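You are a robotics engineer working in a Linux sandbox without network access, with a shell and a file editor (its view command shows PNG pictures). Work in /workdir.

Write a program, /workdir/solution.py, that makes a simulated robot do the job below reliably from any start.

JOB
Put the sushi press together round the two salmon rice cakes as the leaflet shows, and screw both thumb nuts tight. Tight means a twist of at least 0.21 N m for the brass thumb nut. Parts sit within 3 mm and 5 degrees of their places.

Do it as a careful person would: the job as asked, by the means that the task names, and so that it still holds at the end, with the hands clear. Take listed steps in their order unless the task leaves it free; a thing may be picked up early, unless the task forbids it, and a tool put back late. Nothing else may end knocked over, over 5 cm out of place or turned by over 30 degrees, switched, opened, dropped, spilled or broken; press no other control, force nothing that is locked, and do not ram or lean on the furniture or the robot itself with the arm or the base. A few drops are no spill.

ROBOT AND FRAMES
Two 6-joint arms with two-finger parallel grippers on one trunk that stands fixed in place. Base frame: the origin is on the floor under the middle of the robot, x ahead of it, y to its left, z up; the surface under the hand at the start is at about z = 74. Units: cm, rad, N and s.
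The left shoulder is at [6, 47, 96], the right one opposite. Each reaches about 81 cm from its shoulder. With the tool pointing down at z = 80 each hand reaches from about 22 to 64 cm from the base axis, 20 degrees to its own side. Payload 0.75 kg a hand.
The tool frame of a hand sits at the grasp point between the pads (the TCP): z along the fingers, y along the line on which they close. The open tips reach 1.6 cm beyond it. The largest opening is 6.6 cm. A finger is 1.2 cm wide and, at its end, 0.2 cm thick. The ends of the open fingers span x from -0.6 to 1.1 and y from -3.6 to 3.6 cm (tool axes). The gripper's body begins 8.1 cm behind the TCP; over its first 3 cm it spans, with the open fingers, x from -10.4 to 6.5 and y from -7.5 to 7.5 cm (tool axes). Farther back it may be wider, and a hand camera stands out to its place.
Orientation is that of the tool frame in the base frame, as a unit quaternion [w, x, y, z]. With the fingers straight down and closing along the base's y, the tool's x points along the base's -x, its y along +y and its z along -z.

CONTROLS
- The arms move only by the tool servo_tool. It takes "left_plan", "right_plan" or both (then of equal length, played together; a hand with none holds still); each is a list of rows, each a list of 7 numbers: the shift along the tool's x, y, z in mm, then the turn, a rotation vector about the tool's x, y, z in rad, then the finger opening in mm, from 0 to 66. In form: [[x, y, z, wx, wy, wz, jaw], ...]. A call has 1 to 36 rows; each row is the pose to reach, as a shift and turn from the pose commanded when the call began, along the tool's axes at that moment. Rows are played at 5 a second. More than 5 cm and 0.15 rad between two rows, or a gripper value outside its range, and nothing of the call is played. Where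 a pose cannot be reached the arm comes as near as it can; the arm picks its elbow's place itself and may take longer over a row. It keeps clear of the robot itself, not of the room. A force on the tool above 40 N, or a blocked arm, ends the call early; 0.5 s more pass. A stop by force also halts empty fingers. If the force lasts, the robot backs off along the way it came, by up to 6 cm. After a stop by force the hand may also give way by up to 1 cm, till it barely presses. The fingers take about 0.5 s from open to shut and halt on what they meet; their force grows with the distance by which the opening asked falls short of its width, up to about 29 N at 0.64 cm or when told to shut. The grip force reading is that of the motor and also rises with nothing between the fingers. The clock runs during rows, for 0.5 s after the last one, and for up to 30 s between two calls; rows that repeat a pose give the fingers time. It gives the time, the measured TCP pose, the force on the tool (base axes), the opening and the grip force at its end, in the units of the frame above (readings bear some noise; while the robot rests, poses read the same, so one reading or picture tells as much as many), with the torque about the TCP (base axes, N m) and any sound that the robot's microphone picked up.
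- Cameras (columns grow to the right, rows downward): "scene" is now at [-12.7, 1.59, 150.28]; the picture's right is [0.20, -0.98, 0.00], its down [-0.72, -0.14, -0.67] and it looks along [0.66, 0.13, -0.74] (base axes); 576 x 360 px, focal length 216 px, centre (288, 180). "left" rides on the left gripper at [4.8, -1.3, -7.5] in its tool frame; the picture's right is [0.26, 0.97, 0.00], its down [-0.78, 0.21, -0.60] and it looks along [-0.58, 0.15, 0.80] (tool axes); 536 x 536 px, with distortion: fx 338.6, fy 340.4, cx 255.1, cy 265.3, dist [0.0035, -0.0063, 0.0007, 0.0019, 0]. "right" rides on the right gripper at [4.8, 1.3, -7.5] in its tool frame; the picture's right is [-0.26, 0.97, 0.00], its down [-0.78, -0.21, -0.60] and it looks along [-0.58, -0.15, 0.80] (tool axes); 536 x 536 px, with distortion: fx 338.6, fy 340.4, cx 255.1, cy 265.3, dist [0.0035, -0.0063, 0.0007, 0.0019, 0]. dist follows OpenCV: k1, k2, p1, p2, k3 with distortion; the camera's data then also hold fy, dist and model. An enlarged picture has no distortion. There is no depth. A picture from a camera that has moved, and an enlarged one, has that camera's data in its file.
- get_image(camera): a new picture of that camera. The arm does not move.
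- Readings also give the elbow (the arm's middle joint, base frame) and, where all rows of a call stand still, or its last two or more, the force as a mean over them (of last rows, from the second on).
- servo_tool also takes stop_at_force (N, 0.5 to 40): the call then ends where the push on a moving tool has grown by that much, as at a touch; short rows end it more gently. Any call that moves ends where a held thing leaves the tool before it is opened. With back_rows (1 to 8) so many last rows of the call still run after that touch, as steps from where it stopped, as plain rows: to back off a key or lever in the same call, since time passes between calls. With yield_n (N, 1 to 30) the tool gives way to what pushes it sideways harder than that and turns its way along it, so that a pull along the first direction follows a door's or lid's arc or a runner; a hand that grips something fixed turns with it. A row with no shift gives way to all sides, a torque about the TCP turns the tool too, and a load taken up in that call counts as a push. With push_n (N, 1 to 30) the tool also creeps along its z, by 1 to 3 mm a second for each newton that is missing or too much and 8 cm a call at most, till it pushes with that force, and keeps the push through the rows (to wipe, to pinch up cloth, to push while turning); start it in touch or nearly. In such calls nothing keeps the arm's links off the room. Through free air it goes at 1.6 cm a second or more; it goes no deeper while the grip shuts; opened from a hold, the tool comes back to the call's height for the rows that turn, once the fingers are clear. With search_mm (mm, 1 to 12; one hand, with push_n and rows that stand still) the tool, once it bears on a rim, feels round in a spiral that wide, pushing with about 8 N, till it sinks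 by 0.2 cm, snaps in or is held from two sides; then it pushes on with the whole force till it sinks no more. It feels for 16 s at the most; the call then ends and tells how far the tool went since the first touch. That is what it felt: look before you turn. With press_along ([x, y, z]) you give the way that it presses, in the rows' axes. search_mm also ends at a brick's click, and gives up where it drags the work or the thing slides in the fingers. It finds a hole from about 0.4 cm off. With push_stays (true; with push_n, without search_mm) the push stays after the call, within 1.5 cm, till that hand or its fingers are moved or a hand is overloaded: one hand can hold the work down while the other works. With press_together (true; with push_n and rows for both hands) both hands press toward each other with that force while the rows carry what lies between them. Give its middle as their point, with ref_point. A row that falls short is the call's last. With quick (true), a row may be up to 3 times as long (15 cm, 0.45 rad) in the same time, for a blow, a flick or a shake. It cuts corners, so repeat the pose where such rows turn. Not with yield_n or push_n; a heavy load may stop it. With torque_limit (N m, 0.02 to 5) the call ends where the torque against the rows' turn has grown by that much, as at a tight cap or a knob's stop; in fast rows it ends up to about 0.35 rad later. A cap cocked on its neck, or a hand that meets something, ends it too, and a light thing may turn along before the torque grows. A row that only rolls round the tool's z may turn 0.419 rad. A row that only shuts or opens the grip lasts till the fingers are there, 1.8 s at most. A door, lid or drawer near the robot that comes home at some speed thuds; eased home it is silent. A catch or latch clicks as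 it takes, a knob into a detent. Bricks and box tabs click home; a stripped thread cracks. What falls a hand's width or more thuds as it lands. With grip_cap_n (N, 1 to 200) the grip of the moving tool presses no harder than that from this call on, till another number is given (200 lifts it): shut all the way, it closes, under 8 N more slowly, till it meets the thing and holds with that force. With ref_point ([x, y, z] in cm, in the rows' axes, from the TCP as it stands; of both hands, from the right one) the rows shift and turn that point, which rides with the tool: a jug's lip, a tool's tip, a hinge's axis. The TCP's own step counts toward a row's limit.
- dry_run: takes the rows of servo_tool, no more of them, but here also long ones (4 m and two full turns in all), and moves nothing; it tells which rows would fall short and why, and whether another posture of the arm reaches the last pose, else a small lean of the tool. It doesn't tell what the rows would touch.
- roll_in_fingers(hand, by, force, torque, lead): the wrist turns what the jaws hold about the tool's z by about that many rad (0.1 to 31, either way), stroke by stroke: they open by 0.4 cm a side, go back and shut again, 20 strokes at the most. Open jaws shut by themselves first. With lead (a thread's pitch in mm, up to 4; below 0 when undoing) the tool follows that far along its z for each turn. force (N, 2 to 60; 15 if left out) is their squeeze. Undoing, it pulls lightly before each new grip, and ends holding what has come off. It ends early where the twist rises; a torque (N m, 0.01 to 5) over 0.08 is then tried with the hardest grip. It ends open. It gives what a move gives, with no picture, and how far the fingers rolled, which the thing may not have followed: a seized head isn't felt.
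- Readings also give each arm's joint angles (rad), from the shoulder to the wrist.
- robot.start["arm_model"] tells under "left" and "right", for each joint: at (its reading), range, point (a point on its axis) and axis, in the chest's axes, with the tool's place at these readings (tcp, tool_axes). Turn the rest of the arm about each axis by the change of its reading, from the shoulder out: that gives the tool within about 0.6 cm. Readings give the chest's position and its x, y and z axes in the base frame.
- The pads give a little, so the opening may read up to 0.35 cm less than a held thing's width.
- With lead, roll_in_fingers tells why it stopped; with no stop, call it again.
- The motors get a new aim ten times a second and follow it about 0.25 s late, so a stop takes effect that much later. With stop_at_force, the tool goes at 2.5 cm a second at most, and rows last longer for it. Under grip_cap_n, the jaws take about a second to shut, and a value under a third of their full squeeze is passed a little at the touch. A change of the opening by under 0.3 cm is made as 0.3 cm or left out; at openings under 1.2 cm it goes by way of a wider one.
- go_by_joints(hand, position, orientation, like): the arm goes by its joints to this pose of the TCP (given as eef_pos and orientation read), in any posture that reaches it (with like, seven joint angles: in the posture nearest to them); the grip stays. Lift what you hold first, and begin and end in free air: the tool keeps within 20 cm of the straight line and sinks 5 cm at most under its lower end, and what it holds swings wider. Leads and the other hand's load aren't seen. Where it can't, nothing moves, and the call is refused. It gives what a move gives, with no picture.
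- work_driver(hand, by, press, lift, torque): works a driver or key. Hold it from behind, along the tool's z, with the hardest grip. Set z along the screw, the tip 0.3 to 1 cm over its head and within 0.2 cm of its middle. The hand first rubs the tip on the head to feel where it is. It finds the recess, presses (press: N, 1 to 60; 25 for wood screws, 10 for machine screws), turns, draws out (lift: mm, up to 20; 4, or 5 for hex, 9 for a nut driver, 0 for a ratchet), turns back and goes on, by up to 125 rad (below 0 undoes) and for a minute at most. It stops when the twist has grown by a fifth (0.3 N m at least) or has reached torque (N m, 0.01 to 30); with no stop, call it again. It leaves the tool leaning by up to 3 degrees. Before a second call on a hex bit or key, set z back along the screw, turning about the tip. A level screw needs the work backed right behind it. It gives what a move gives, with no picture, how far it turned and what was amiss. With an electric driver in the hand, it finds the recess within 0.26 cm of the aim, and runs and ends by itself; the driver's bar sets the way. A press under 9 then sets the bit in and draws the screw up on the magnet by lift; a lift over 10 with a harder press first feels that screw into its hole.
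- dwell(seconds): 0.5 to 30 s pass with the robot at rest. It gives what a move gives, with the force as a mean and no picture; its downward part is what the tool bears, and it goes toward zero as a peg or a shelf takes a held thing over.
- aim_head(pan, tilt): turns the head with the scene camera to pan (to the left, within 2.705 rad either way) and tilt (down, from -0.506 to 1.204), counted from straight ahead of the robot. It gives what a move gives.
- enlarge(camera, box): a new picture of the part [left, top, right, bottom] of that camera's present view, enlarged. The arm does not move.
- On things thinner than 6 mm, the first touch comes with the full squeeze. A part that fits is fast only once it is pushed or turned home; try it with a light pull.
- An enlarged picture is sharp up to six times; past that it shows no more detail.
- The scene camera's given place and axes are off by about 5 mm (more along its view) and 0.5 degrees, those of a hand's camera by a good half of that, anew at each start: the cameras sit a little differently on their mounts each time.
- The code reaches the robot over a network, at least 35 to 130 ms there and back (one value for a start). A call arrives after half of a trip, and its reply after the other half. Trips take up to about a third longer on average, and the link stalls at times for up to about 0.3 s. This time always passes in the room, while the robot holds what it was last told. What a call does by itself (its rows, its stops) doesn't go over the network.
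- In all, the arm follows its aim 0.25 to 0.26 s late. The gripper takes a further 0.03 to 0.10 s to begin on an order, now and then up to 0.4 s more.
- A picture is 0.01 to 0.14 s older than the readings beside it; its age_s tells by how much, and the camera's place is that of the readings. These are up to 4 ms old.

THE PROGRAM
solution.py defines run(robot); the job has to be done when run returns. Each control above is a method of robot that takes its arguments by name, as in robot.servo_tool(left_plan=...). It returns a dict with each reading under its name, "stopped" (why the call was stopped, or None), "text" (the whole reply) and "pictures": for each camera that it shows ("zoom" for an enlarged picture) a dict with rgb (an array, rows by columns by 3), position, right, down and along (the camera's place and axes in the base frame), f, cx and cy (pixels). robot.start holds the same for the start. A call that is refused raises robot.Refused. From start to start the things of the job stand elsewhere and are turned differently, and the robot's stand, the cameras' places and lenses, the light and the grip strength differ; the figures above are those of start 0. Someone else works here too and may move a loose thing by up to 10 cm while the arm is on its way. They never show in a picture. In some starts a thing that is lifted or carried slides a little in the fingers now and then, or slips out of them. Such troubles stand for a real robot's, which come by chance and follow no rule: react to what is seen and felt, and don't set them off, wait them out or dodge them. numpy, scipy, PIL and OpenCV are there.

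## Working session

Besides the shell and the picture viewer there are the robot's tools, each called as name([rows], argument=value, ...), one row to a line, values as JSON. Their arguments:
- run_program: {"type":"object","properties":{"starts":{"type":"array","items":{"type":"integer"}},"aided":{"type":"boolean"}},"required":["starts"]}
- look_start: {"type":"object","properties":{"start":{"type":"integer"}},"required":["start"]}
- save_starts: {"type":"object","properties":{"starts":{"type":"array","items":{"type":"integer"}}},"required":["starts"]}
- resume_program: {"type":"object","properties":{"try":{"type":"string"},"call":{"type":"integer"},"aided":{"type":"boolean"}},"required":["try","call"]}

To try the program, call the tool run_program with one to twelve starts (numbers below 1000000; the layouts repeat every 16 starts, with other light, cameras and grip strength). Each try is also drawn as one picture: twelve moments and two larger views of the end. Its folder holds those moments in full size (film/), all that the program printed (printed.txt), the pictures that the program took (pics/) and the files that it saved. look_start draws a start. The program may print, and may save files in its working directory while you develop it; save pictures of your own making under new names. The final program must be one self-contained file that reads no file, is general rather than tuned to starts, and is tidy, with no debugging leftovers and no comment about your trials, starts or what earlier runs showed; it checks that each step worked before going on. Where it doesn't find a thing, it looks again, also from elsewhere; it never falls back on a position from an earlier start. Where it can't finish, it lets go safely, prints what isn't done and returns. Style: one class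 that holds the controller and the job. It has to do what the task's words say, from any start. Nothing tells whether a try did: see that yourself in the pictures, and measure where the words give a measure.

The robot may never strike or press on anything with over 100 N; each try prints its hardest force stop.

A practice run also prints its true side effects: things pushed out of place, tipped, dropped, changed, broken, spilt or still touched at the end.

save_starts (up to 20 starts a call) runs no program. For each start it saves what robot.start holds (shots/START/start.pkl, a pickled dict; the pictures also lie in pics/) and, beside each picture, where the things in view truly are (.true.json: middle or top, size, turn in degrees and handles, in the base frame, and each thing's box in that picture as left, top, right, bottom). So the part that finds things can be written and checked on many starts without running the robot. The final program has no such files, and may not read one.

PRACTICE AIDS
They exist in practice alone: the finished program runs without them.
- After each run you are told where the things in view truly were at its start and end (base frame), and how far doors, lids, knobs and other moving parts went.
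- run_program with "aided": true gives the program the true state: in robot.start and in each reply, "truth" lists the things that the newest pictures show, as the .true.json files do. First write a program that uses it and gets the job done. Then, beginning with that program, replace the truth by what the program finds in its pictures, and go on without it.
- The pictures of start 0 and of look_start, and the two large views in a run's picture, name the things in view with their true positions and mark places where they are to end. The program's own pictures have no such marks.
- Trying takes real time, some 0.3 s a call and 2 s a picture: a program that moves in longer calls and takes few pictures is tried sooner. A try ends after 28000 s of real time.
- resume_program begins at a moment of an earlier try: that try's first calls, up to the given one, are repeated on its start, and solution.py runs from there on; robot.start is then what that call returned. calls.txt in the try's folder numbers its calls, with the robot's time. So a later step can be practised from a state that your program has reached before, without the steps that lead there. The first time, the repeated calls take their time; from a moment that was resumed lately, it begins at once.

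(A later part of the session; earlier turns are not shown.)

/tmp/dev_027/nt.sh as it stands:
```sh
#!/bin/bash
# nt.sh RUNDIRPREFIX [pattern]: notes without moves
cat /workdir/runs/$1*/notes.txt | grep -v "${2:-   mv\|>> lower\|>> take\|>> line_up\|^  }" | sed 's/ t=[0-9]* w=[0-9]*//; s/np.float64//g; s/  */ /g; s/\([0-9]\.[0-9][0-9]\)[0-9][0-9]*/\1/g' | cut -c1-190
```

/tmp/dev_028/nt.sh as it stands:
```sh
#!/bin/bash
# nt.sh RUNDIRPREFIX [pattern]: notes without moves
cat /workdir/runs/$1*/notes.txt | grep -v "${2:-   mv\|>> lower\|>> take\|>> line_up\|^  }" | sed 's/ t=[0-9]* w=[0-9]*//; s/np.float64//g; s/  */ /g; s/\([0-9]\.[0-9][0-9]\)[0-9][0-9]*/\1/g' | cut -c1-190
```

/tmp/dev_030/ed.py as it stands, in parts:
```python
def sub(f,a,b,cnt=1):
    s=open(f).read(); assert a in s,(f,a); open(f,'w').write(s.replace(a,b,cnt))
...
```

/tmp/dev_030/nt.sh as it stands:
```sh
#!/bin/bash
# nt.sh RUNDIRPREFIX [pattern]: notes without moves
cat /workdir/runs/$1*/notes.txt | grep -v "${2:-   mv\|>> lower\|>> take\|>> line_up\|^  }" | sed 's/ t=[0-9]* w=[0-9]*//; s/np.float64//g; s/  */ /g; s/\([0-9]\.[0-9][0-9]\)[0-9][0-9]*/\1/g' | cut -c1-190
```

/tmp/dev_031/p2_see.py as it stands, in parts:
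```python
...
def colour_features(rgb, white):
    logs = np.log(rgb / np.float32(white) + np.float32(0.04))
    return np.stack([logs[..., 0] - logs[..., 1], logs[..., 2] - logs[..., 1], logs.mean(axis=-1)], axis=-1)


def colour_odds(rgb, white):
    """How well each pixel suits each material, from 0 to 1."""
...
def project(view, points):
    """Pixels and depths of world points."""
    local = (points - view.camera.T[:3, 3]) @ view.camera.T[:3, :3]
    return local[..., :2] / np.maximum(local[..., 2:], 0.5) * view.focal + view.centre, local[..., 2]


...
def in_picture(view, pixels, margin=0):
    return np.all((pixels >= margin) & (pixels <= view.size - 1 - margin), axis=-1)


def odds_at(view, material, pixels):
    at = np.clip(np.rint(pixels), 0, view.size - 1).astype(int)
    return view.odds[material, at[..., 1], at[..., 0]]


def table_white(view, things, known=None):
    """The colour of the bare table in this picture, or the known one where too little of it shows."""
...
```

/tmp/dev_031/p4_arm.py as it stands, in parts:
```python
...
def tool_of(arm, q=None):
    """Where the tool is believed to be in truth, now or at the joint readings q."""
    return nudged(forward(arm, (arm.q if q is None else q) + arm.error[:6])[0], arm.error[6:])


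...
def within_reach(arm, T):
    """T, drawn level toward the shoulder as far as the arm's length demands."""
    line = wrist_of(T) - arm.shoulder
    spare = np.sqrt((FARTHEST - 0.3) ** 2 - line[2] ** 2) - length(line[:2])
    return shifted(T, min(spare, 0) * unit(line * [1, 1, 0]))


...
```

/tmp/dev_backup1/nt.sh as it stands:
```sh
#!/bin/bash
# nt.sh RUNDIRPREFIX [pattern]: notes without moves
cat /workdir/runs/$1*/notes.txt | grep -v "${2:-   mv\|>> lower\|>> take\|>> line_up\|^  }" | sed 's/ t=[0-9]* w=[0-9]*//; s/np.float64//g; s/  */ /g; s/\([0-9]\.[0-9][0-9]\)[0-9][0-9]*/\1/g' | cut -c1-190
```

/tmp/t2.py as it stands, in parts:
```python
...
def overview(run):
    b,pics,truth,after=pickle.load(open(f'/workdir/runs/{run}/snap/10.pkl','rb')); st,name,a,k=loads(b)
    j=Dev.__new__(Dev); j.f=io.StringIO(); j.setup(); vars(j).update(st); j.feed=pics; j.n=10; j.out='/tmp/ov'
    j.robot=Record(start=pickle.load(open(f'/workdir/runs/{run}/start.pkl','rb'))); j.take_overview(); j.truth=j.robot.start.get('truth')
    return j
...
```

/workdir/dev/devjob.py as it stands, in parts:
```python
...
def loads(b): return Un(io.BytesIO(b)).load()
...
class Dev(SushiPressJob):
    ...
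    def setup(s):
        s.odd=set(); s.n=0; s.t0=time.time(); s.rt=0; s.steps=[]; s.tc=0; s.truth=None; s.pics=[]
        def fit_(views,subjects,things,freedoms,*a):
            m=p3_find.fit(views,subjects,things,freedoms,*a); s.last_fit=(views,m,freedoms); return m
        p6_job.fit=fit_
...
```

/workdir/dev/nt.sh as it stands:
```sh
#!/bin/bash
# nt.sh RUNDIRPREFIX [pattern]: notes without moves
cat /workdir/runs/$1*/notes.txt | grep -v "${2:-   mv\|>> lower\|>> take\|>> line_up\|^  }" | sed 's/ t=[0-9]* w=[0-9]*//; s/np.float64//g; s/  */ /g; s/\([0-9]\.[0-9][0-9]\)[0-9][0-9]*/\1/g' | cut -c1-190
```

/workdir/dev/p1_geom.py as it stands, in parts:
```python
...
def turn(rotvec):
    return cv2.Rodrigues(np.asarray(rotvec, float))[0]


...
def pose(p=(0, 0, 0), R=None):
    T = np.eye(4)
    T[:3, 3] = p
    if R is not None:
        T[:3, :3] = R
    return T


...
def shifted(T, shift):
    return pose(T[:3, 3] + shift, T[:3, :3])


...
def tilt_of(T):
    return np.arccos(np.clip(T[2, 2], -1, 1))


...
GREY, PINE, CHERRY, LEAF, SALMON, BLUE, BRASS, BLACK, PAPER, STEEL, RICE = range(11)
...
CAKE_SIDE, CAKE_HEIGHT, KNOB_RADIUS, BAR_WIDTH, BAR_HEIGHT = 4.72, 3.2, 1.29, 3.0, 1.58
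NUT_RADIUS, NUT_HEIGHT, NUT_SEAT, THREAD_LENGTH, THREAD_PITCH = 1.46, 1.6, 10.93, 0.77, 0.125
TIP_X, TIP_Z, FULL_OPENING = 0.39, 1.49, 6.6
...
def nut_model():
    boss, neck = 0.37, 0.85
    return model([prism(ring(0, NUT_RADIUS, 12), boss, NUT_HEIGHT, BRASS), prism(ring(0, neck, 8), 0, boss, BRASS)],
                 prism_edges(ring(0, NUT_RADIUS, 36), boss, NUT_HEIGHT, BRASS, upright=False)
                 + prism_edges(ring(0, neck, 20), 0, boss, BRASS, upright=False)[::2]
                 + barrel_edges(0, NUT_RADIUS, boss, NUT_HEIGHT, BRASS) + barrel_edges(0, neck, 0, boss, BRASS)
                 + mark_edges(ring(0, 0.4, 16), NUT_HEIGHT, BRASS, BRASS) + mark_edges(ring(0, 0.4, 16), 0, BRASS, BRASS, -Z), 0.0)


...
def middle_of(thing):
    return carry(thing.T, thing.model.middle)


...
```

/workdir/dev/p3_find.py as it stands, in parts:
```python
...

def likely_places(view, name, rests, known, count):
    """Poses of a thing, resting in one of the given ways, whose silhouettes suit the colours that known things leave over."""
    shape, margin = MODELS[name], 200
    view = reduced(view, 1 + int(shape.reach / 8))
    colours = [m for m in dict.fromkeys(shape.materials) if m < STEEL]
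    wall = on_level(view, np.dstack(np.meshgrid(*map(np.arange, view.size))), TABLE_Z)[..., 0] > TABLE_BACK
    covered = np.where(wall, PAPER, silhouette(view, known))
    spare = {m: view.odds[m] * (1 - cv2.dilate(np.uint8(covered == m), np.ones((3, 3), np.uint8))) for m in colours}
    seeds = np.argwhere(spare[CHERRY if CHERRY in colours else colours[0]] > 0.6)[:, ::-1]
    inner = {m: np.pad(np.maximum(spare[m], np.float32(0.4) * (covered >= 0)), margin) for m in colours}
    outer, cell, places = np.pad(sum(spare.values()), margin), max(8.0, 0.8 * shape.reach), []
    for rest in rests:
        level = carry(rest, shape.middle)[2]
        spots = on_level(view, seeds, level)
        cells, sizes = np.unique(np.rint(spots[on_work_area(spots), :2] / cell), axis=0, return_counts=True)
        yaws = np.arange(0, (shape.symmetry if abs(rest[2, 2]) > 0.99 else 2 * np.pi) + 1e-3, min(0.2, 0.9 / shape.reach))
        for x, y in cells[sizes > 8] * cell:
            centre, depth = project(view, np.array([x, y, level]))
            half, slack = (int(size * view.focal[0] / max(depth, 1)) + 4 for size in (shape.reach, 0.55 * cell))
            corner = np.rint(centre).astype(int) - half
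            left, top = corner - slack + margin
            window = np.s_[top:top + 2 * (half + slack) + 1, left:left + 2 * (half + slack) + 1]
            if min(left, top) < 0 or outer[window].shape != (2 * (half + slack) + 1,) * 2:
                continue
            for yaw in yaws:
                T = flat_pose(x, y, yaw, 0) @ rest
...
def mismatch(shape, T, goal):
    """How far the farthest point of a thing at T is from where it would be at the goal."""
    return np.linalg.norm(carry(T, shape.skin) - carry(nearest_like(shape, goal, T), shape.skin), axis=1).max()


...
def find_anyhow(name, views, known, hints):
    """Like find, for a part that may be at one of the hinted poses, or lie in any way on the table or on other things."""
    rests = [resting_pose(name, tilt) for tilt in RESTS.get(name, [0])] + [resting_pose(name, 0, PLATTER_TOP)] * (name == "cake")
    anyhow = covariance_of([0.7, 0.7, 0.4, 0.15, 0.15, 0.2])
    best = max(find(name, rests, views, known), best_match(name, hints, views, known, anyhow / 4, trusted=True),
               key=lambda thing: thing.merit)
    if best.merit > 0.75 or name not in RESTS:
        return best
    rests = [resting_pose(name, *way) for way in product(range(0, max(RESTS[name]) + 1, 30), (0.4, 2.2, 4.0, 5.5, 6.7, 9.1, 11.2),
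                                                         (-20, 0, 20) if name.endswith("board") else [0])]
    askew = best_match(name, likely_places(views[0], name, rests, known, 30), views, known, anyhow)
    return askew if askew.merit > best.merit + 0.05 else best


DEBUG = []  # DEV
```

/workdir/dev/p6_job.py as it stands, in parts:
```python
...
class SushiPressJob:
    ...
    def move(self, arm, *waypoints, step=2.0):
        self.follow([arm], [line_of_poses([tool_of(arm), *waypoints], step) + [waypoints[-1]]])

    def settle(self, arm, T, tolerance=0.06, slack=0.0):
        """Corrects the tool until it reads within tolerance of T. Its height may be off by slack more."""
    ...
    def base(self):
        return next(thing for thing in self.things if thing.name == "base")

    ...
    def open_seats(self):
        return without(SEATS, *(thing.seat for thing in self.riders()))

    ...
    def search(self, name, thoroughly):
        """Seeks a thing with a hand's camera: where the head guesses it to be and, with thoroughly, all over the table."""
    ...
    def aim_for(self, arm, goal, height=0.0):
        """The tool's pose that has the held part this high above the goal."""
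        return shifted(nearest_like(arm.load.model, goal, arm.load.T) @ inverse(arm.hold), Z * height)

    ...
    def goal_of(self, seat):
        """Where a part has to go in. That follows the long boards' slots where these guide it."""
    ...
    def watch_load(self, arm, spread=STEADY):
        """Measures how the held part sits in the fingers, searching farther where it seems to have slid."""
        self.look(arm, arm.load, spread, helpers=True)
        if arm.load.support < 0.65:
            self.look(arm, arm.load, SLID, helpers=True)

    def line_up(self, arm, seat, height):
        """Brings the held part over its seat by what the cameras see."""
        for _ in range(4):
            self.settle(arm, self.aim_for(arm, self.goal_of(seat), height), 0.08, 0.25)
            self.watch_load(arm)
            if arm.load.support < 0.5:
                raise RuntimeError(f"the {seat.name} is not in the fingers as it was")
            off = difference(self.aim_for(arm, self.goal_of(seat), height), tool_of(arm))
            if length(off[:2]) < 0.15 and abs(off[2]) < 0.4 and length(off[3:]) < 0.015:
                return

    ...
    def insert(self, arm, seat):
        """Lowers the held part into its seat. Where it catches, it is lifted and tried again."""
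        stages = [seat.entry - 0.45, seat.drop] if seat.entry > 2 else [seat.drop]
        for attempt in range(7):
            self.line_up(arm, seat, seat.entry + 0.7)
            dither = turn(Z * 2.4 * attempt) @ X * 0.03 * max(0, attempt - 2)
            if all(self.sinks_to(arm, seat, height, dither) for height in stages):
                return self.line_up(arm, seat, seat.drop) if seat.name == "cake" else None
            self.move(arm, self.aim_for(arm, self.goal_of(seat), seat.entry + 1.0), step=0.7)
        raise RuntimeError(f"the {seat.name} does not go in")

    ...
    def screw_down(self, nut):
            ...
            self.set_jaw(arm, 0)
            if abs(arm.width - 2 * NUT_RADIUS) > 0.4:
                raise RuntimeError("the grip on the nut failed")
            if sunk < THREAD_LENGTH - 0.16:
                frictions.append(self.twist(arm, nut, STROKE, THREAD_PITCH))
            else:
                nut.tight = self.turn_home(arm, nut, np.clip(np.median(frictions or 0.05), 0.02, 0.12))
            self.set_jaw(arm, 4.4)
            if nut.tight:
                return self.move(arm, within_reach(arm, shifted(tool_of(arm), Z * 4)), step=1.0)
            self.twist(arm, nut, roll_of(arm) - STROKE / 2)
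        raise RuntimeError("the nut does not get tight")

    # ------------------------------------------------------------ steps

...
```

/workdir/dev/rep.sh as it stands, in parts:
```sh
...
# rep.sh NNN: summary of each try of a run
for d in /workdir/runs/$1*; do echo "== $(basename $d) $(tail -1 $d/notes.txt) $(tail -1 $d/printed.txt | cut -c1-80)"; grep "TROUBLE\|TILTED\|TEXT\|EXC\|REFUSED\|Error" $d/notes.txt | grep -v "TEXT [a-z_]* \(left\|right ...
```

```bash
cd /workdir/dev; ./nt.sh 035_start35 | grep -v "look \|turn \|grip \|scan 15" | awk '/practice drop of short/{f=1} f' | head -150 | cut -c1-170
```

```text
[354] TROUBLE practice drop of short board ['fill', 'fit_part']
[354] >> free_hand right
[355] >> free_hand left
[364] scan 14 ca0.39 lo0.72 []
[364] >> search short board False
[369] search short board 0.14 [68.59 -8.52 84.27] 150.63 [('short board', [(0.26, 90), (0.25, 90), (0.14, 90), (0.12, 90)]), ('short board', [(0.09, 1), (0.03, 1), (0.01,
[369] search failed []
[369] >> search short board True
[374] search short board 0.17 [70.75 -8.31 80.67] 32.33 [('short board', [(0.26, 90), (0.25, 90), (0.14, 90), (0.12, 90)]), ('short board', [(0.09, 1), (0.03, 1), (0.01, 
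[379] search short board 0.31 [43.06 -0.76 78.79] 90.45 [('short board', [(0.1, 0), (0.08, 180), (0.07, 180), (0.06, 0)]), ('short board', [(0.19, 125), (0.02, 2), (0.01,
[384] search short board 0.42 [70.76 -5.39 80.84] 51.20 [('short board', [(0.0, 90), (0.0, 0), (0.0, 0)]), ('short board', [(0.33, 125), (0.03, 1), (0.02, 1), (0.0, 1)]),
[389] search short board 0.30 [43.19 -0.23 80.21] 92.58 [('short board', [(0.0, 90), (0.0, 90), (0.0, 90)]), ('short board', [(0.19, 125), (0.01, 1), (0.0, 1), (0.0, 1)])
[394] search short board 0.24 [68.92 -0.21 78.58] 55.78 [('short board', [(0.0, 180), (0.0, 90), (0.0, 90), (0.0, 0)]), ('short board', [(0.18, 125), (0.0, 1), (0.0, 1), 
[399] search short board 0.37 [64.32 -9.45 80.54] 115.46 [('short board', [(0.07, 90), (0.07, 90), (0.06, 90), (0.06, 90)]), ('short board', [(0.08, 125), (0.02, 1), (0.0
[404] search short board 0.16 [70.97 -8.45 81.34] 148.51 [('short board', [(0.01, 90), (0.0, 180), (0.0, 0), (0.0, 180)]), ('short board', [(0.08, 125), (0.0, 1), (0.0, 1
[404] search failed []
[404] way short board ('left', (1.46), (0.44))
[404] >> fit_part short board
[429] TILTED short slotted board [38.3, 0.5, 81.4] 14.0 63
[437] TILTED short slotted board [38.3, 0.4, 81.6] 13.0 47
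[468] sink 3.74 left 1.68 off 1.71 [0.03 0.04]
[525] sink 3.74 left -0.02 off 1.28 [0.05 0.05]
[571] TROUBLE the left hand cannot reach ['fill', 'fit_part', 'insert', '<genexpr>', 'sinks_to', 'lower', 'follow', 'commands_for']
[571] >> free_hand right
[576] >> free_hand left
[600] scan 14 ca0.82 ca0.54 lo0.84 lo0.83 [('platter', [(0.97, 0), (0.97, 0), (0.96, 0), (0.95, 0)])]
[600] >> search short board False
[605] search short board 0.13 [67.02 -4.94 83.94] 124.42 [('short board', []), ('short board', [(0.27, 2), (0.04, 1), (0.0, 0)]), ('short board', [(0.56, 124), (0.53, 125
[605] search failed []
[605] >> search short board True
[610] search short board 0.15 [67.02 -4.84 83.95] 124.38 [('short board', []), ('short board', [(0.35, 2), (0.04, 1), (0.0, 0)]), ('short board', [(0.56, 124), (0.52, 125
[615] search short board 0.37 [44.14 -9.94 80.03] 150.14 [('short board', []), ('short board', [(0.16, 2), (0.02, 1), (0.02, 1), (0.0, 124)]), ('short board', [(0.38, 150
[620] search short board 0.43 [67.66 -5.89 83.35] 128.73 [('short board', [(0.0, 90), (0.0, 0)]), ('short board', [(0.32, 124), (0.15, 2), (0.05, 2), (0.03, 2)]), ('short
[625] search short board 0.13 [67.01 -4.9 83.95] 124.50 [('short board', [(0.04, 90), (0.0, 90), (0.0, 90)]), ('short board', [(0.14, 125), (0.06, 2), (0.03, 1), (0.0, 1)
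[630] search short board 0.15 [66.96 -5.14 83.97] 125.18 [('short board', [(0.0, 90), (0.0, 90), (0.0, 90), (0.0, 90)]), ('short board', [(0.16, 125), (0.0, 2), (0.0, 1),
[635] search short board 0.37 [64.46 -9.27 80.6 ] 116.46 [('short board', [(0.03, 180), (0.01, 0), (0.0, 90), (0.0, 90)]), ('short board', [(0.12, 124), (0.09, 3), (0.02,
[640] search short board 0.27 [42.34 -0.38 80.82] 162.97 [('short board', [(0.0, 0), (0.0, 180), (0.0, 90), (0.0, 90)]), ('short board', [(0.07, 125), (0.0, 2), (0.0, 1),
[640] search failed []
[640] way short board ('left', (28.46), (22.41))
[640] relay ('left', (7.45), array([48., 0., 74.]))
[640] >> put_down 
[675] scan 14 ca0.84 ca0.65 []
[675] >> search short board False
[680] search short board 0.16 [68.52 -8.56 84.22] 149.44 [('short board', []), ('short board', [(0.29, 2), (0.04, 1), (0.0, 0)]), ('short board', [(0.59, 124), (0.47, 115
[680] search failed []
[680] >> search short board True
[685] search short board 0.16 [68.5 -8.58 84.23] 149.26 [('short board', []), ('short board', [(0.3, 2), (0.04, 1), (0.0, 0)]), ('short board', [(0.59, 124), (0.47, 115),
[690] search short board 0.40 [43.74 -7.23 81.64] 150.05 [('short board', []), ('short board', [(0.19, 2), (0.03, 1), (0.01, 1), (0.0, 125)]), ('short board', [(0.41, 150
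[695] search short board 0.46 [70.89 -5.57 80.75] 51.30 [('short board', [(0.0, 0), (0.0, 0)]), ('short board', [(0.32, 125), (0.14, 3), (0.05, 2), (0.04, 1)]), ('short b
[700] search short board 0.15 [66.99 -4.82 83.96] 125.06 [('short board', [(0.0, 90), (0.0, 90), (0.0, 90)]), ('short board', [(0.16, 125), (0.05, 2), (0.01, 0), (0.0, 1)
[705] search short board 0.18 [67. -4.81 83.96] 125.4 [('short board', [(0.0, 90), (0.0, 90)]), ('short board', [(0.18, 125), (0.0, 2), (0.0, 1), (0.0, 0)]), ('short boar
[710] search short board 0.37 [64.5 -9.28 80.49] 114.58 [('short board', [(0.07, 90), (0.05, 90), (0.05, 90), (0.03, 90)]), ('short board', [(0.11, 125), (0.08, 2), (0.01
[715] search short board 0.26 [42.26 -0.19 80.43] 157.78 [('short board', [(0.0, 90), (0.0, 90), (0.0, 180), (0.0, 90)]), ('short board', [(0.07, 125), (0.0, 2), (0.0, 1)
[715] search failed []
[715] way short board ('right', (2.90), (1.23))
[715] >> fit_part short board
[723] TILTED short slotted board [40.2, -6.2, 81.3] 15.0 23
[750] TROUBLE stopped in row 1 (right hand): the force on the tool passed its limit at 40 N (the readings are from after the stop); the commanded pose is now the measured
[750] >> free_hand left
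[755] TEXT go_by_joints stops so far: 1, the hardest at 40 N
[755] >> free_hand right
[775] scan 14 ca0.59 lo0.84 []
[775] >> search short board False
[780] search short board 0.15 [68.08 -7.63 84.7 ] 140.37 [('short board', []), ('short board', [(0.29, 2), (0.04, 1), (0.01, 2)]), ('short board', [(0.58, 124), (0.52, 56
[780] search failed []
[780] >> search short board True
[785] search short board 0.17 [69.5 -2.52 78.23] 42.37 [('short board', []), ('short board', [(0.28, 2), (0.04, 1), (0.01, 2)]), ('short board', [(0.36, 91), (0.35, 137)]
[790] search short board 0.16 [36.71 -6.45 76.41] 1.91 [('short board', []), ('short board', [(0.16, 2), (0.02, 2), (0.01, 2), (0.0, 91)]), ('short board', [(0.2, 166), (
[795] search short board 0.43 [70.83 -5.61 80.78] 51.23 [('short board', [(0.0, 90), (0.0, 90)]), ('short board', [(0.18, 2), (0.08, 91), (0.05, 2)]), ('short board', [(0
[800] search short board 0.15 [69.52 19.26 82.31] 115.86 [('short board', [(0.07, 90), (0.06, 90), (0.05, 0), (0.05, 180)]), ('short board', [(0.04, 2), (0.03, 92), (0.02
[805] search short board 0.24 [65.71 -1.91 80.56] 116.01 [('short board', [(0.0, 90)]), ('short board', [(0.08, 92), (0.0, 2), (0.0, 1), (0.0, 2)]), ('short board', [(0.2
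[810] search short board 0.33 [ 67.22 -12.05 78.68] 64.01 [('short board', [(0.05, 90), (0.04, 90), (0.03, 90), (0.03, 90)]), ('short board', [(0.1, 2), (0.03, 91), (0.03
[815] search short board 0.16 [68.67 -9. 77.75] 31.34 [('short board', [(0.0, 90), (0.0, 90), (0.0, 90), (0.0, 90)]), ('short board', [(0.02, 92), (0.0, 2), (0.0, 1), (0.
[815] search failed []
[815] way short board ('right', (4.78), (1.23))
[815] >> fit_part short board
[851] sink 3.74 left 0.49 off 0.57 [0.01 0.01]
[873] sink 3.74 left 0.55 off 0.58 [0.01 0.01]
[889] sink 3.74 left 0.53 off 0.64 [0.01 0.01]
[909] sink 3.74 left 0.48 off 0.63 [0.01 0.02]
[929] sink 3.74 left 0.54 off 0.60 [0.01 0.01]
[953] sink 3.74 left 0.53 off 0.60 [0.01 0.01]
[969] sink 3.74 left 0.55 off 0.71 [0.01 0.01]
[970] TROUBLE the short board does not go in ['fill', 'fit_part', 'insert']
[970] >> free_hand left
[975] >> free_hand right
[998] scan 14 lo0.84 []
[998] >> search short board False
[1003] search short board 0.66 [36.76 -6.09 76.29] 0.55 [('short board', []), ('short board', [(0.73, 1), (0.03, 1), (0.03, 2)]), ('short board', [(0.62, 114), (0.56, 124
[1003] way short board ('left', (2.75), (1.23))
[1003] >> fit_part short board
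[1036] sink 3.74 left -0.09 off 0.16 [0. 0.01]
[1046] sink 1.25 left -0.19 off 0.22 [0. 0.]
[1055] seated [-0.01 -0.01 -0.03 0.19 0.26 0.04] 0.98
[1063] way short board ('right', (6.11), (0.44))
[1063] >> fit_part short board
[1093] sink 3.74 left -0.12 off 0.27 [0.01 0.01]
[1103] sink 1.25 left -0.14 off 0.25 [0. 0.]
[1112] seated [-0.01 -0.03 0.01 -0.04 0.13 0.09] 0.99
[1120] way block ('right', (0.04), (1.52e-32))
[1120] >> fit_part block
[1151] sink 0.3 left -0.10 off 0.14 [0. 0.01]
[1160] seated [-0.1 0.05 0.06 -0.59 0.4 0.16] 1.0
[1168] way block ('right', (0.47), (0.19))
[1168] >> fit_part block
[1199] sink 0.3 left 0.04 off 0.11 [0. 0.]
[1208] seated [-0.07 -0. 0.06 -0.28 0.27 -0.1 ] 1.0
[1216] way bar ('left', (3.97), (1.44))
[1216] >> fit_part bar
[1222] TROUBLE the bar is not where it was ['fill', 'fit_part', 'take', 'approach']
[1222] >> free_hand right
[1223] >> free_hand left
[1232] scan 14 ca0.00 ca0.00 []
[1232] >> search bar False
[1237] search bar 0.99 [44.69 56.03 73.91] 0.08 [('bar', [(0.95, 0), (0.95, 0), (0.69, 90), (0.68, 90)]), ('bar', []), ('bar', [(0.99, 0), (0.99, 0), (0.28, 0), (0.24, 90
[1237] way bar ('left', (5.75), (1.44))
[1237] >> fit_part bar
[1271] sink 2.95 left -0.05 off 0.91 [0.]
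[1287] sink 2.95 left -0.16 off 0.26 []
[1297] sink 0.0 left 0.03 off 0.11 []
[1306] seated [-0.06 0.08 0.03 -0.1 -0.05 0.08] 0.96
[1314] way nut None
[1314] relay ('right', (5.51), array([28., 16., 74.]))
[1314] >> put_down 
[1351] way nut ('left', (0.32), 0.0)
[1351] >> fit_part nut
[1385] sink 0.25 left -0.01 off 0.08 []
[1394] seated [ 0.06 -0.01 0. 0.08 -0. -0. ] 0.6
[1402] >> screw_down nut
[1412] nut -0.00 0.72 []
[1423] nut 0.01 0.78 [0.05]
[1440] nut 0.13 0.76 [0.05 0.03]
[1452] nut 0.19 0.70 [0.05 0.03 0.05]
[1465] nut 0.27 0.66 [0.05 0.03 0.05 0.05]
[1477] nut 0.33 0.80 [0.05 0.03 0.05 0.05 0.06]
[1489] nut 0.42 0.68 [ 0.05 0.03 0.05 0.05 0.06 -0. ]
[1501] nut 0.50 0.73 [ 0.05 0.03 0.05 0.05 0.06 -0. 0.07]
[1512] nut 0.59 0.60 [ 0.05 0.03 0.05 0.05 0.06 -0. 0.07 0.02]
[1522] TROUBLE stopped in row 12 (left hand): the held thing left the tool; the commanded pose is now the measured one ['screw_down', 'twist', 'follow', 'send']
[1522] >> free_hand right
[1527] >> free_hand left
[1536] >> screw_down nut
[1546] nut 0.68 0.62 []
[1562] way nut None
[1562] relay ('right', (1.25), array([ 56., -32., 74.]))
[1562] >> put_down 
[1603] way nut ('right', (0.00), 0.0)
[1603] >> fit_part nut
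[1619] DROP nut [ 41.57 -18.93 89.11]
[1620] TILTED brass thumb nut [45.6, -18.5, 77.2] 125.0 180
```

```bash
cd /workdir/runs; for d in 035*; do echo "$d $(tail -1 $d/notes.txt 2>/dev/null | cut -c1-60) | start $(stat -c %y $d/start.pkl | cut -c12-19) end $(stat -c %y $d/notes.txt | cut -c12-19) searches $(grep -c '\] search [a-z ]* [01]\.' $d/notes.txt)"; done; for d in 028* 030*; do echo -n "$d $(tail -1 $d/notes.txt 2>/dev/null| cut -c1-30) $(stat -c %y $d/printed.txt | cut -c12-19); "; done
```

```text
035_start203 [1174 t=1778 w=1843] end | start 21:32:44 end 22:03:27 searches 3
035_start204 [402 t=568 w=3197] >> search short board True | start 21:32:44 end 22:26:01 searches 2
035_start205 [1053 t=1685 w=2817] end | start 21:32:44 end 22:19:42 searches 14
035_start206 [1354 t=2235 w=4447] end | start 21:32:59 end 22:47:05 searches 6
035_start32 [1078 t=1609 w=1526] end | start 21:32:59 end 21:58:25 searches 2
035_start34 [1515 t=2608 w=5807] end | start 21:33:11 end 23:09:58 searches 13
035_start35 [3244 t=6322 w=20056] end | start 21:33:11 end 03:07:26 searches 39
035_start36 [1399 t=2162 w=3578] end | start 21:32:58 end 22:32:36 searches 4
035_start37 [1433 t=2176 w=2001] end | start 21:32:59 end 22:06:20 searches 2
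035_start38 [1117 t=1721 w=1508] end | start 21:33:11 end 21:58:19 searches 2
035_start39 [1219 t=1839 w=1875] end | start 21:33:10 end 22:04:25 searches 2
035_start41 [1099 t=1684 w=1571] end | start 21:32:45 end 21:58:56 searches 4
028_start0 [1102 t=1576 w=861] end 16:27:34; 028_start1 [1119 t=1652 w=868] end 16:27:41; 028_start10 [1194 t=1701 w=921] end 16:28:25; 028_start11 [1105 t=1565 w=850] end 16:27:05; 028_start12 [1084 t=1514 w=837] end 16:27:02; 028_start13 [1154 t=1605 w=882] end 16:27:36; 028_start14 [1109 t=1549 w=841] end 16:27:05; 028_start15 [1109 t=1657 w=892] end 16:27:46; 028_start2 [1081 t=1515 w=837] end 16:27:11; 028_start3 [1076 t=1625 w=858] end 16:27:22; 028_start4 [1094 t=1578 w=849] end 16:27:24; 028_start8 [1034 t=1406 w=774] end 16:25:49; 030_start44  17:45:45; 030_start45  17:46:09; 
```

```bash
cd /workdir/dev; ./nt.sh 035_start35 | grep -v "look \|turn \|grip \|scan 15" | awk '/DROP nut/{f=1} f' | head -40 | cut -c1-150; echo; ./nt.sh 035_start205 | grep -v "look \|turn \|grip \|scan 15" | awk '/practice drop of cake/{f=1} f' | cut -c1-130 | grep -v "search [a-z ]* 0.[0-4]" | head -70
```

```text
[1619] DROP nut [ 41.57 -18.93 89.11]
[1620] TILTED brass thumb nut [45.6, -18.5, 77.2] 125.0 180
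[1621] LANDED [([37.4, 4.0, 85.7], 118.0, 0), ([45.6, -18.5, 77.2], 125.0, 180)]
[1621] TROUBLE practice drop of nut ['fill', 'fit_part']
[1621] >> free_hand left
[1622] >> free_hand right
[1631] scan 14 ca0.00 ca0.00 lo0.00 []
[1631] >> search nut False
[1631] search failed [('nut', []), ('nut', [(0.0, 0)]), ('nut', [(0.13, 120), (0.12, 60), (0.1, 149), (0.1, 60)])]
[1631] >> search nut True
[1636] search nut 0.0 [0. 0. 0.] 0.0 [('nut', []), ('nut', [(0.0, 0)]), ('nut', [(0.13, 120), (0.12, 60), (0.1, 149), (0.1, 60)]), ('nut', [(0.0, 90),
[1641] search nut 0.07 [70.56 0.01 78.43] 30.03 [('nut', [(0.0, 90), (0.0, 90), (0.0, 0), (0.0, 180)]), ('nut', [(0.0, 0)]), ('nut', [(0.08, 30), (0.0
[1646] search nut 0.10 [71.07 0.54 80.11] 149.87 [('nut', []), ('nut', [(0.0, 0)]), ('nut', [(0.11, 150), (0.07, 60), (0.05, 29), (0.03, 150)])]
[1651] search nut 0.0 [0. 0. 0.] 0.0 [('nut', []), ('nut', [(0.0, 0)]), ('nut', [(0.01, 120), (0.01, 60), (0.0, 90), (0.0, 150)])]
[1656] search nut 0.88 [ 44.23 -18.06 76.14] 0.66 [('nut', [(0.45, 180), (0.0, 90), (0.0, 90), (0.0, 180)]), ('nut', [(0.0, 0)]), ('nut', [(0.88, 1), 
[1656] way nut ('right', (4.63), 0.0)
[1656] >> fit_part nut
[1688] sink 0.25 left 0.03 off 0.05 []
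[1697] seated [ 0.07 -0.01 -0.45 -0.55 -0.09 0. ] 0.92
[1705] >> screw_down nut
[1716] nut 1.21 0.89 []
[1748] nut 1.20 0.86 []
[1781] nut 1.22 0.81 []
[1811] nut 1.24 0.86 []
[1840] nut 1.23 0.97 []
[1870] nut 1.24 0.84 []
[1899] nut 1.23 0.81 []
[1929] nut 1.24 0.84 []
[1959] nut 1.25 0.86 []
[1990] nut 1.26 0.86 []
[2020] nut 1.23 0.84 []
[2049] nut 1.17 0.73 []
[2079] nut 1.24 0.86 []
[2111] nut 1.27 0.80 []
[2141] nut 1.26 0.86 []
[2173] nut 1.27 0.92 []
[2201] TROUBLE the nut does not get tight ['screw_down']
[2201] >> free_hand left
[2206] >> free_hand right
[2216] >> screw_down nut

[223] TROUBLE practice drop of cake ['fill', 'fit_part']
[223] >> free_hand left
[224] >> free_hand right
[233] scan 13 ba0.84 []
[233] >> search long board False
[238] search long board 0.97 [29.89 0.92 76.99] 90.65 [('long board', []), ('long board', []), ('long board', [(0.96, 90), (0.91, 
[238] >> search cake False
[243] search cake 0.77 [33.45 -5.73 79.15] 99.75 [('cake', []), ('cake', [(0.0, 0), (0.0, 0)]), ('cake', [(1.0, 63), (1.0, 90), (0
[243] >> put_down 
[243] TROUBLE the left hand cannot reach ['put_down', 'take', 'approach', 'travel', 'move', 'follow', 'commands_for']
[243] >> free_hand right
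[244] >> free_hand left
[249] >> put_down 
[283] way long board None
[283] relay ('left', (16.82), array([40. , 26.39, 74.6 ]))
[283] >> put_down 
[323] way long board None
[323] relay ('left', (5.75), array([52., 20., 74.]))
[323] >> put_down 
[363] way long board ('left', (0.10), (0.04))
[363] >> fit_part long board
[403] sink 0.0 left 0.17 off 0.28 [0.]
[412] seated [ 0.05 0.01 0.01 0.05 0.13 -0.08] 0.98
[420] way cake ('right', (0.21), (1.52e-32))
[420] >> fit_part cake
[451] sink 3.74 left -0.04 off 0.07 [0.01 0.01]
[462] sink 0.15 left -0.14 off 0.16 [0.01 0.01]
[474] seated [-0.02 0.06 -0.01 0.04 0.59 0.23] 0.95
[482] way cake None
[482] relay ('right', (16.68), array([45.6 , -4. , 76.36]))
[482] >> put_down 
[521] way cake None
[521] relay ('right', (18.23), array([ 46.61, -39.2 , 76.36]))
[521] >> put_down 
[530] TROUBLE the cake is not where it was ['fill', 'put_down', 'take', 'approach']
[530] >> free_hand left
[531] >> free_hand right
[541] scan 14 sh0.85 []
[541] >> search cake False
[546] search cake 0.67 [45.55 -3.92 76.36] 90.0 [('cake', [(0.78, 90), (0.74, 90), (0.68, 90), (0.67, 90)]), ('cake', [(0.0, 0)]),
[546] way cake None
[546] relay ('right', (18.67), array([45.6 , -4. , 76.36]))
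[546] >> put_down 
[581] way cake None
[581] relay ('left', (19.74), array([45.6 , 4. , 76.36]))
[581] >> put_down 
[614] way cake None
[614] relay ('left', (16.75), array([45.6 , 4. , 76.36]))
[614] >> put_down 
[647] way cake None
[647] relay ('left', (17.71), array([42.61, 19.2 , 76.36]))
[647] >> put_down 
[688] scan 14 []
[688] >> search cake False
[693] search cake 0.57 [42.47 19.12 76.36] 90.0 [('cake', [(0.65, 180), (0.54, 180), (0.51, 90), (0.49, 180)]), ('cake', [(0.0, 0)
[693] search failed []
[693] >> search cake True
[698] search cake 0.56 [42.47 19.08 76.36] 90.0 [('cake', [(0.65, 180), (0.54, 180), (0.51, 90), (0.49, 180)]), ('cake', [(0.0, 0)
[713] search cake 0.59 [42.43 19.09 76.36] 90.0 [('cake', [(0.59, 90), (0.58, 90), (0.29, 90), (0.25, 90)]), ('cake', [(0.0, 180),
[728] search failed []
[728] TROUBLE a cake is not to be found ['take_stock']
[728] >> free_hand right
[729] >> free_hand left
[734] scan 14 sh0.85 []
[734] >> search cake False
[739] search cake 0.62 [42.5 19.09 76.36] 90.0 [('cake', [(0.65, 180), (0.63, 180), (0.53, 180), (0.51, 90)]), ('cake', [(0.0, 0)]
[739] way cake None
[739] relay ('left', (5.48), array([52., 20., 74.]))
[739] >> put_down 
[780] way cake ('left', (1.09), (1.52e-32))
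```

```bash
cd /workdir/runs; grep "search \|>> fit_part\|>> screw\|TROUB" 035_start35/notes.txt | cut -c1-58 | awk 'NR%2==1' | sed 's/search short board/ssb/' | tr '\n' ';' | cut -c1-3000; echo; nproc; tail -5 035_start204/notes.txt | cut -c1-300; grep "TROUB\|search \|LANDED" 035_start204/notes.txt | cut -c1-200
```

```text
[80 t=138 w=215] >> fit_part  long board;[181 t=278 w=322] >> fit_part  cake;[338 t=448 w=510] >> fit_part  short board;[364 t=490 w=534] >> ssb False;[369 t=533 w=3019] search failed [];[374 t=574 w=4148] ssb 0.174 [70.75 -8.31 8;[384 t=660 w=4902] ssb 0.424 [70.76 -5.39 8;[394 t=739 w=5449] ssb 0.245 [68.92 -0.21 7;[404 t=823 w=6391] ssb 0.161 [70.97 -8.45 8;[404 t=823 w=6392] >> fit_part  short board;[600 t=1029 w=6521] >> ssb False;[605 t=1071 w=7208] search failed [];[610 t=1113 w=7886] ssb 0.155 [67.02 -4.84 ;[620 t=1200 w=8636] ssb 0.435 [67.66 -5.89 ;[630 t=1280 w=9196] ssb 0.158 [66.96 -5.14 ;[640 t=1363 w=10118] ssb 0.275 [42.34 -0.38;[675 t=1436 w=10142] >> ssb False;[680 t=1479 w=10780] search failed [];[685 t=1521 w=11437] ssb 0.162 [68.5  -8.58;[695 t=1608 w=12207] ssb 0.464 [70.89 -5.57;[705 t=1687 w=12762] ssb 0.183 [67.   -4.81;[715 t=1771 w=13584] ssb 0.264 [42.26 -0.19;[715 t=1771 w=13585] >> fit_part  short board;[775 t=1889 w=13634] >> ssb False;[780 t=1931 w=14294] search failed [];[785 t=1972 w=14983] ssb 0.179 [69.5  -2.52;[795 t=2059 w=15673] ssb 0.439 [70.83 -5.61;[805 t=2138 w=16176] ssb 0.242 [65.71 -1.91;[815 t=2222 w=17044] ssb 0.164 [68.67 -9.  ;[815 t=2222 w=17045] >> fit_part  short board;[998 t=2402 w=17182] >> ssb False;[1003 t=2446 w=17499] >> fit_part  short board;[1120 t=2622 w=17595] >> fit_part  block;[1216 t=2747 w=17670] >> fit_part  bar;[1232 t=2766 w=17681] >> search bar False;[1237 t=2782 w=17693] >> fit_part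  bar;[1402 t=2986 w=17817] >> screw_down nut;[1536 t=3260 w=17982] >> screw_down nut;[1621 t=3383 w=18047] TROUBLE practice drop of nut ['fill';[1631 t=3395 w=18054] search failed [('nut', []), ('nut', ;[1636 t=3412 w=18066] search nut 0.0 [0. 0. 0.] 0.0 [('nut;[1646 t=3441 w=18082] search nut 0.106 [71.07  0.54 80.11];[1656 t=3465 w=18098] search nut 0.884 [ 44.23 -18.06  76.;[1705 t=3533 w=18139] >> screw_down nut;[2216 t=4460 w=18787] >> screw_down nut;[2734 t=5392 w=19418] >> screw_down nut;

2
[399 t=562 w=1925] look r hand [0. 0. 0.] [0. 0. 0.] 
[401 t=568 w=1928]    mv r 25 want [-37.87 -25.56   7.38] err [-0.06  0.02  0.19] [ 0.  -0.6 -0.1] F [ 3. -0.  0.]
[402 t=568 w=3197] search short board 0.335 [75.16 -9.2  81.51] 56.06 [('short board', []), ('short board', [(0.01, 1), (0.0, 1)]), ('short board', [(0.54, 57), (0.53, 122), (0.5, 127), (0.44, 112)]), ('short board', [(0.0, 90), (0.0, 90), (0.0, 90), (0.0, 90)]), ('short board', [(0.34, 56), (0.0, 1
[402 t=568 w=3197] search failed []
[402 t=568 w=3197] >> search short board True
[24 t=42 w=111] TROUBLE stopped in row 5 (left hand): the held thing left the tool; the commanded pose is now the measured one ['put_down', 'set_down', 'travel', 'move', 'follow', 'send']
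[34 t=56 w=120] >> search bar False
[39 t=76 w=163] search bar 0.996 [40.84  5.19 74.  ] 0.0 [('bar', [(0.99, 0), (0.99, 0), (0.58, 90), (0.58, 90)]), ('bar', []), ('bar', [(1.0, 0), (0.54, 90), (0.54, 90), (0.3, 90)]), ('bar', [(0.99, 
[387 t=513 w=552] LANDED [([40.4, 8.1, 79.2], 11.0, 46), ([66.3, 33.9, 76.1], 15.0, 0), ([60.8, 27.4, 76.1], 10.0, 0)]
[387 t=513 w=552] TROUBLE practice drop of short board ['fill', 'fit_part']
[397 t=526 w=560] >> search short board False
[402 t=568 w=3197] search short board 0.335 [75.16 -9.2  81.51] 56.06 [('short board', []), ('short board', [(0.01, 1), (0.0, 1)]), ('short board', [(0.54, 57), (0.53, 122), (0.5, 127), (0.44, 112)]),
[402 t=568 w=3197] search failed []
[402 t=568 w=3197] >> search short board True
```

```bash
cd /workdir/dev; cat > /tmp/e5.py <<'EOF'
import sys; sys.path.insert(0,'/workdir/dev')
from ed import *
sub('p3_find.py','''    spare = {m: view.odds[m] * (1 - cv2.dilate(np.uint8(covered == m), np.ones((3, 3), np.uint8))) for m in colours}
''','''    spare = {m: view.odds[m] * (1 - cv2.dilate(np.uint8(np.isin(covered, (m, PAPER))), np.ones((3, 3), np.uint8))) for m in colours}
''')
sub('p3_find.py','''        for x, y in cells[sizes > 8] * cell:
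''','''        for x, y in cells[[i for i in np.argsort(-sizes)[:most_cells] if sizes[i] > 8]] * cell:
''')
sub('p3_find.py','''def likely_places(view, name, rests, known, count):''','''def likely_places(view, name, rests, known, count, most_cells=40):''')
sub('p3_find.py','likely_places(views[0], name, rests, known, 30)','likely_places(views[0], name, rests, known, 30, 3)')
sub('p1_geom.py','''NUT_RADIUS, NUT_HEIGHT, NUT_SEAT, THREAD_LENGTH, THREAD_PITCH = 1.46, 1.6, 10.93, 0.77, 0.125''','''NUT_RADIUS, NUT_HEIGHT, NUT_BOSS, NUT_SEAT, THREAD_LENGTH, THREAD_PITCH = 1.46, 1.6, 0.37, 10.93, 0.77, 0.125''')
sub('p1_geom.py','boss, neck = 0.37, 0.85','boss, neck = NUT_BOSS, 0.85')
sub('p6_job.py','''            if nut.tight:
                return self.move(arm, within_reach(arm, shifted(tool_of(arm), Z * 4)), step=1.0)
''','''            if nut.tight:
                return self.move(arm, within_reach(arm, shifted(tool_of(arm), Z * 4)), step=1.0)
            if sunk > THREAD_LENGTH + NUT_BOSS * 0.75:
                nut.seat, nut.T = None, nut.T @ pose(Z * (NUT_HEIGHT + NUT_BOSS), turn(X * np.pi))
                raise RuntimeError("the nut is upside down, and spins freely")
''')
sub('p6_job.py','''        for _ in range(4):
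            self.settle(arm, self.aim_for(arm, self.goal_of(seat), height), 0.08, 0.25)
            self.watch_load(arm)
''','''        for _ in range(4):
            self.settle(arm, self.aim_for(arm, self.goal_of(seat), height), 0.08, 0.25)
            self.watch_load(arm)
''')
sub('p6_job.py','''        for attempt in range(7):
            self.line_up(arm, seat, seat.entry + 0.7)
''','''        station = self.base.T
        for attempt in range(7):
            if mismatch(self.base.model, self.base.T, station) > 1.0:
                raise RuntimeError(f"the {seat.name} pushes the base along")
            self.line_up(arm, seat, seat.entry + 0.7)
''')
EOF
python3 /tmp/e5.py; cat > t_search.py <<'EOF'
"""head-only find_anyhow on a saved search.  t_search.py RUN N name"""
from devjob import *
import glob
def load(run,n):
    st,views,truth=pickle.load(open(f'/workdir/runs/{run}/snap/search{n}.pkl','rb'))
    j=Dev.__new__(Dev); j.f=io.StringIO(); j.setup(); vars(j).update(loads(st)); j.truth=truth; j.overview=[]
    for v in views:
        w=Record(camera=j.head,focal=v['focal'],centre=v['centre'],size=v['size'],rgb=v['rgb'].astype(np.float32))
        w.odds=colour_odds(w.rgb,table_white(w,j.things,j.head.white)); j.overview.append(w)
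    return j
if __name__=='__main__':
  for run,n,name in zip(*[iter(sys.argv[1:])]*3):
    j=load(run,n); t0=time.time(); p3_find.DEBUG.clear()
    g=find_anyhow(name,j.overview,j.things,[j.base.T@s.local for s in j.open_seats() if s.name==name])
    print(run,n,f'{time.time()-t0:.0f}s',round(g.merit,2),middle_of(g),round(np.degrees(tilt_of(g.T))),p3_find.DEBUG[-1][1],'TRUE',[(t['centre'],t['tilt']) for t in j.truth if name.split()[0] in t['name'] and t['tilt']>5],flush=True)
EOF
(timeout 500 ./py t_search.py 035_start35 364 'short board' 035_start35 600 'short board' > /tmp/h1.txt 2>&1 &); timeout 500 ./py t_search.py 035_start204 397 'short board' 035_start35 675 'short board' > /tmp/h2.txt 2>&1; sleep 10; cat /tmp/h1.txt /tmp/h2.txt; grep -n "^\[\(42[0-9]\|4[3-9][0-9]\|5[0-7][0-9]\) " ../runs/035_start35/notes.txt | grep -v "look\|>> lower" | sed 's/ t=[0-9]* w=[0-9]*//; s/  */ /g' | awk 'NR%3==0' | cut -c1-130 | head -45
```

```text
035_start35 364 27s 0.82 [36.94  0.96 81.24] 90 [(0.82, 90), (0.66, 92), (0.65, 81), (0.63, 94)] TRUE [([38.2, 0.5, 81.2], 90)]
035_start35 600 25s 0.82 [37.93 -5.74 81.62] 2 [(0.82, 2), (0.81, 1), (0.77, 9), (0.74, 179)] TRUE []
035_start204 397 26s 0.42 [44.57 67.61 77.56] 63 [(0.42, 63), (0.36, 146), (0.35, 116), (0.31, 36)] TRUE [([40.4, 8.1, 79.2], 46)]
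035_start35 675 26s 0.73 [37.96 -5.68 81.87] 8 [(0.73, 8), (0.72, 169), (0.72, 1), (0.71, 171)] TRUE []
359:[424] mv l 2 want [-0.15 -0.04 -1.96] err [0.1 0.07 0.22] [-0.2 0. -0.1] F [-2. 1. 4.]
362:[427] mv l 1 want [-0.15 0.03 -0.18] err [ 0.17 -0.05 0.18] [-0.2 -0.4 -0.1] F [ 1. 2. 13.]
365:[429] mv l 1 want [-0.1 -0.14 -0.14] err [0.09 0.2 0.02] [0.4 0.1 0. ] F [-2. 6. 12.]
369:[435] mv l 1 want [ 0.11 0.34 -0.26] err [-0.23 -0.24 0.23] [-0.3 -0.2 -0.4] F [1. 1. 5.]
372:[437] mv l 1 want [-0.09 -0.05 -0.04] err [ 0.04 0.16 -0.09] [ 0.3 0.1 -0.3] F [ 1. -0. 6.]
375:[440] mv l 1 want [-0.04 -0.13 0. ] err [0.19 0.08 0.02] [-0.1 -0.2 0.1] F [-2. 5. 7.]
379:[446] mv l 1 want [-0.08 0.12 -0.25] err [ 0.09 -0.06 0.21] [-0. -0.2 -0. ] F [ 2. -3. 10.]
382:[449] mv l 1 want [-0.09 -0.21 -0.1 ] err [ 0.11 -0.17 0.29] [-0.8 0. 0.1] F [-1. 5. 2.]
386:[455] mv l 1 want [-0.07 -0.14 -0.13] err [-0.01 0.41 -0.1 ] [ 1. 0.2 -0. ] F [-3. 10. 8.]
389:[458] mv l 1 want [-0.11 -0.12 0. ] err [ 0.15 0.01 -0.01] [-0.3 -0.1 0. ] F [ 1. -1. 6.]
394:[464] mv l 1 want [ 0.2 -0.63 -0.3 ] err [0.23 0.01 0.7 ] [-0.6 -0.3 0. ] F [-4. 7. 5.]
398:[469] mv l 2 want [-0.2 -0.01 -0.22] err [ 0.05 -0.01 0.2 ] [-0.1 -0.2 -0.1] F [-2. 4. 2.]
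401:[471] mv l 1 want [-0.04 -0. -0.24] err [ 0.08 -0.04 0.25] [-0.5 -0.3 0.1] F [-1. -0. 9.]
404:[474] mv l 1 want [-0.13 0.1 -0.25] err [ 0.11 -0.1 0.25] [-0.5 -0.3 -0. ] F [ 3. -4. 11.]
408:[480] mv l 1 want [-0.08 0.09 -0.22] err [ 0.04 -0.06 0.21] [-0.1 -0.4 0. ] F [-3. 6. 10.]
411:[483] mv l 1 want [-0.18 -0.12 -0.12] err [ 0.25 0.35 -0.7 ] [0.8 0.5 0.2] F [-2. 4. 8.]
414:[486] mv l 1 want [ 0.06 -0.21 0.06] err [0.09 0.06 0.18] [ 0.1 -0.2 0.1] F [-3. 9. 2.]
419:[495] mv l 1 want [ 0.04 -0.17 0.06] err [-0.05 0.12 -0.01] [ 0.3 0.2 -0.2] F [-0. 6. 0.]
424:[504] mv l 1 want [ 0.03 -0.32 0. ] err [ 0.03 -0.09 0.01] [ 0.1 0.1 -0.1] F [-3. 8. 4.]
427:[507] mv l 1 want [-0.19 0.03 0. ] err [0.19 0.11 0.03] [-0. -0.2 0.3] F [0. 0. 0.]
433:[516] mv l 1 want [ 0.12 -0.92 -0.3 ] err [ 0.12 0.49 -0.15] [0.9 0.3 0.3] F [-6. 12. 2.]
436:[519] mv l 1 want [-0.21 -0. -0.07] err [-0.09 -0.07 -0.02] [-0. -0.1 -0.3] F [-1. 5. 2.]
441:[526] >> line_up left short board 4.89
444:[529] mv l 1 want [-0.22 0.02 0. ] err [ 0.22 -0.09 -0.04] [-0.2 -0.1 -0.1] F [ 2. -5. -1.]
447:[532] mv l 1 want [-0.16 -0.24 0. ] err [ 0.17 0.29 -0.18] [0.5 0.1 0.2] F [-6. 12. 1.]
452:[541] mv l 1 want [-0.15 -0.33 0. ] err [0.2 0.18 0.04] [-0.1 -0. 0.3] F [-6. 14. 2.]
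455:[544] mv l 1 want [0.48 0.21 0. ] err [-0.14 0.17 -0.42] [ 0.5 0.3 -0.3] F [ 5. -9. -1.]
459:[550] mv l 1 want [-0.01 -0.9 0. ] err [ 0.28 0.39 -0.22] [0.6 0.2 0.4] F [-5. 12. 2.]
462:[553] mv l 1 want [-0.03 -0.27 0.55] err [-0.12 -0.04 0.01] [0. 0. 0.] F [-4. 11. 0.]
465:[556] mv l 1 want [-0.1 -0.11 0.22] err [-0. 0.2 -0.33] [0.5 0.3 0.1] F [-0. -0. -4.]
469:[562] mv l 1 want [-0.12 0.15 -0.17] err [ 0.03 0.26 -0.64] [0.6 0. 0.1] F [ 4. -6. 1.]
472:[565] mv l 1 want [ 0.67 -0.2 0.36] err [ 0.05 0. -0.05] [-0.1 0.2 0.1] F [ 2. -5. -0.]
478:[574] mv r 5 want [ 0.05 -2.57 3.06] err [ 0.01 -0.03 -0.13] [-0.3 0. 0.1] F [ 1. 0. -2.]
481:[577] grip left 1.09
```

```bash
cd /workdir/dev; cat > /tmp/t3.py <<'EOF'
from t_search import *
for run,n in (('035_start204',397),('035_start35',364),('035_start38',None),('035_start41',None),('035_start205',None),('035_start34',None)):
    n=n or int(sorted(glob.glob(f'/workdir/runs/{run}/snap/search*'))[0].split('search')[-1][:-4])
    j=load(run,n); v=j.overview[0]; out=[]
    for x in (28,45,62,80):
        ys=np.arange(-90,90,1.0); px=project(v,np.c_[np.full(len(ys),x),ys,np.full(len(ys),74)])[0]
        g=(odds_at(v,GREY,px)>0.7)&in_picture(v,px)&(np.abs(colour_features(v.rgb,j.head.white)[np.clip(px[:,1].astype(int),0,v.size[1]-1),np.clip(px[:,0].astype(int),0,v.size[0]-1),:2]).max(axis=1)<0.04)
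        out.append((ys[g].min(),ys[g].max()))
    print(run,[(int(a),int(b)) for a,b in out])
    if run=='035_start204':
        im=np.hstack([v.rgb,np.dstack([v.odds[PINE],v.odds[CHERRY],v.odds[BRASS]])*255]); cv2.imwrite('/tmp/m.png',im[...,::-1])
EOF
./py /tmp/t3.py
```

```text
035_start204 [(-56, 70), (-60, 69), (-69, 69), (-75, 89)]
035_start35 [(-56, 70), (-59, 70), (-69, 70), (-75, 70)]
035_start38 [(-56, 70), (-59, 70), (-69, 70), (-76, 70)]
035_start41 [(-56, 69), (-61, 68), (-69, 68), (-74, 89)]
035_start205 [(-56, 71), (-62, 69), (-69, 69), (-73, 89)]
035_start34 [(-56, 72), (-58, 71), (-69, 71), (-76, 71)][ WARN:0@0.662] global loadsave.cpp:1063 imwrite_ Unsupported depth image for selected encoder is fallbacked to CV_8U.
```

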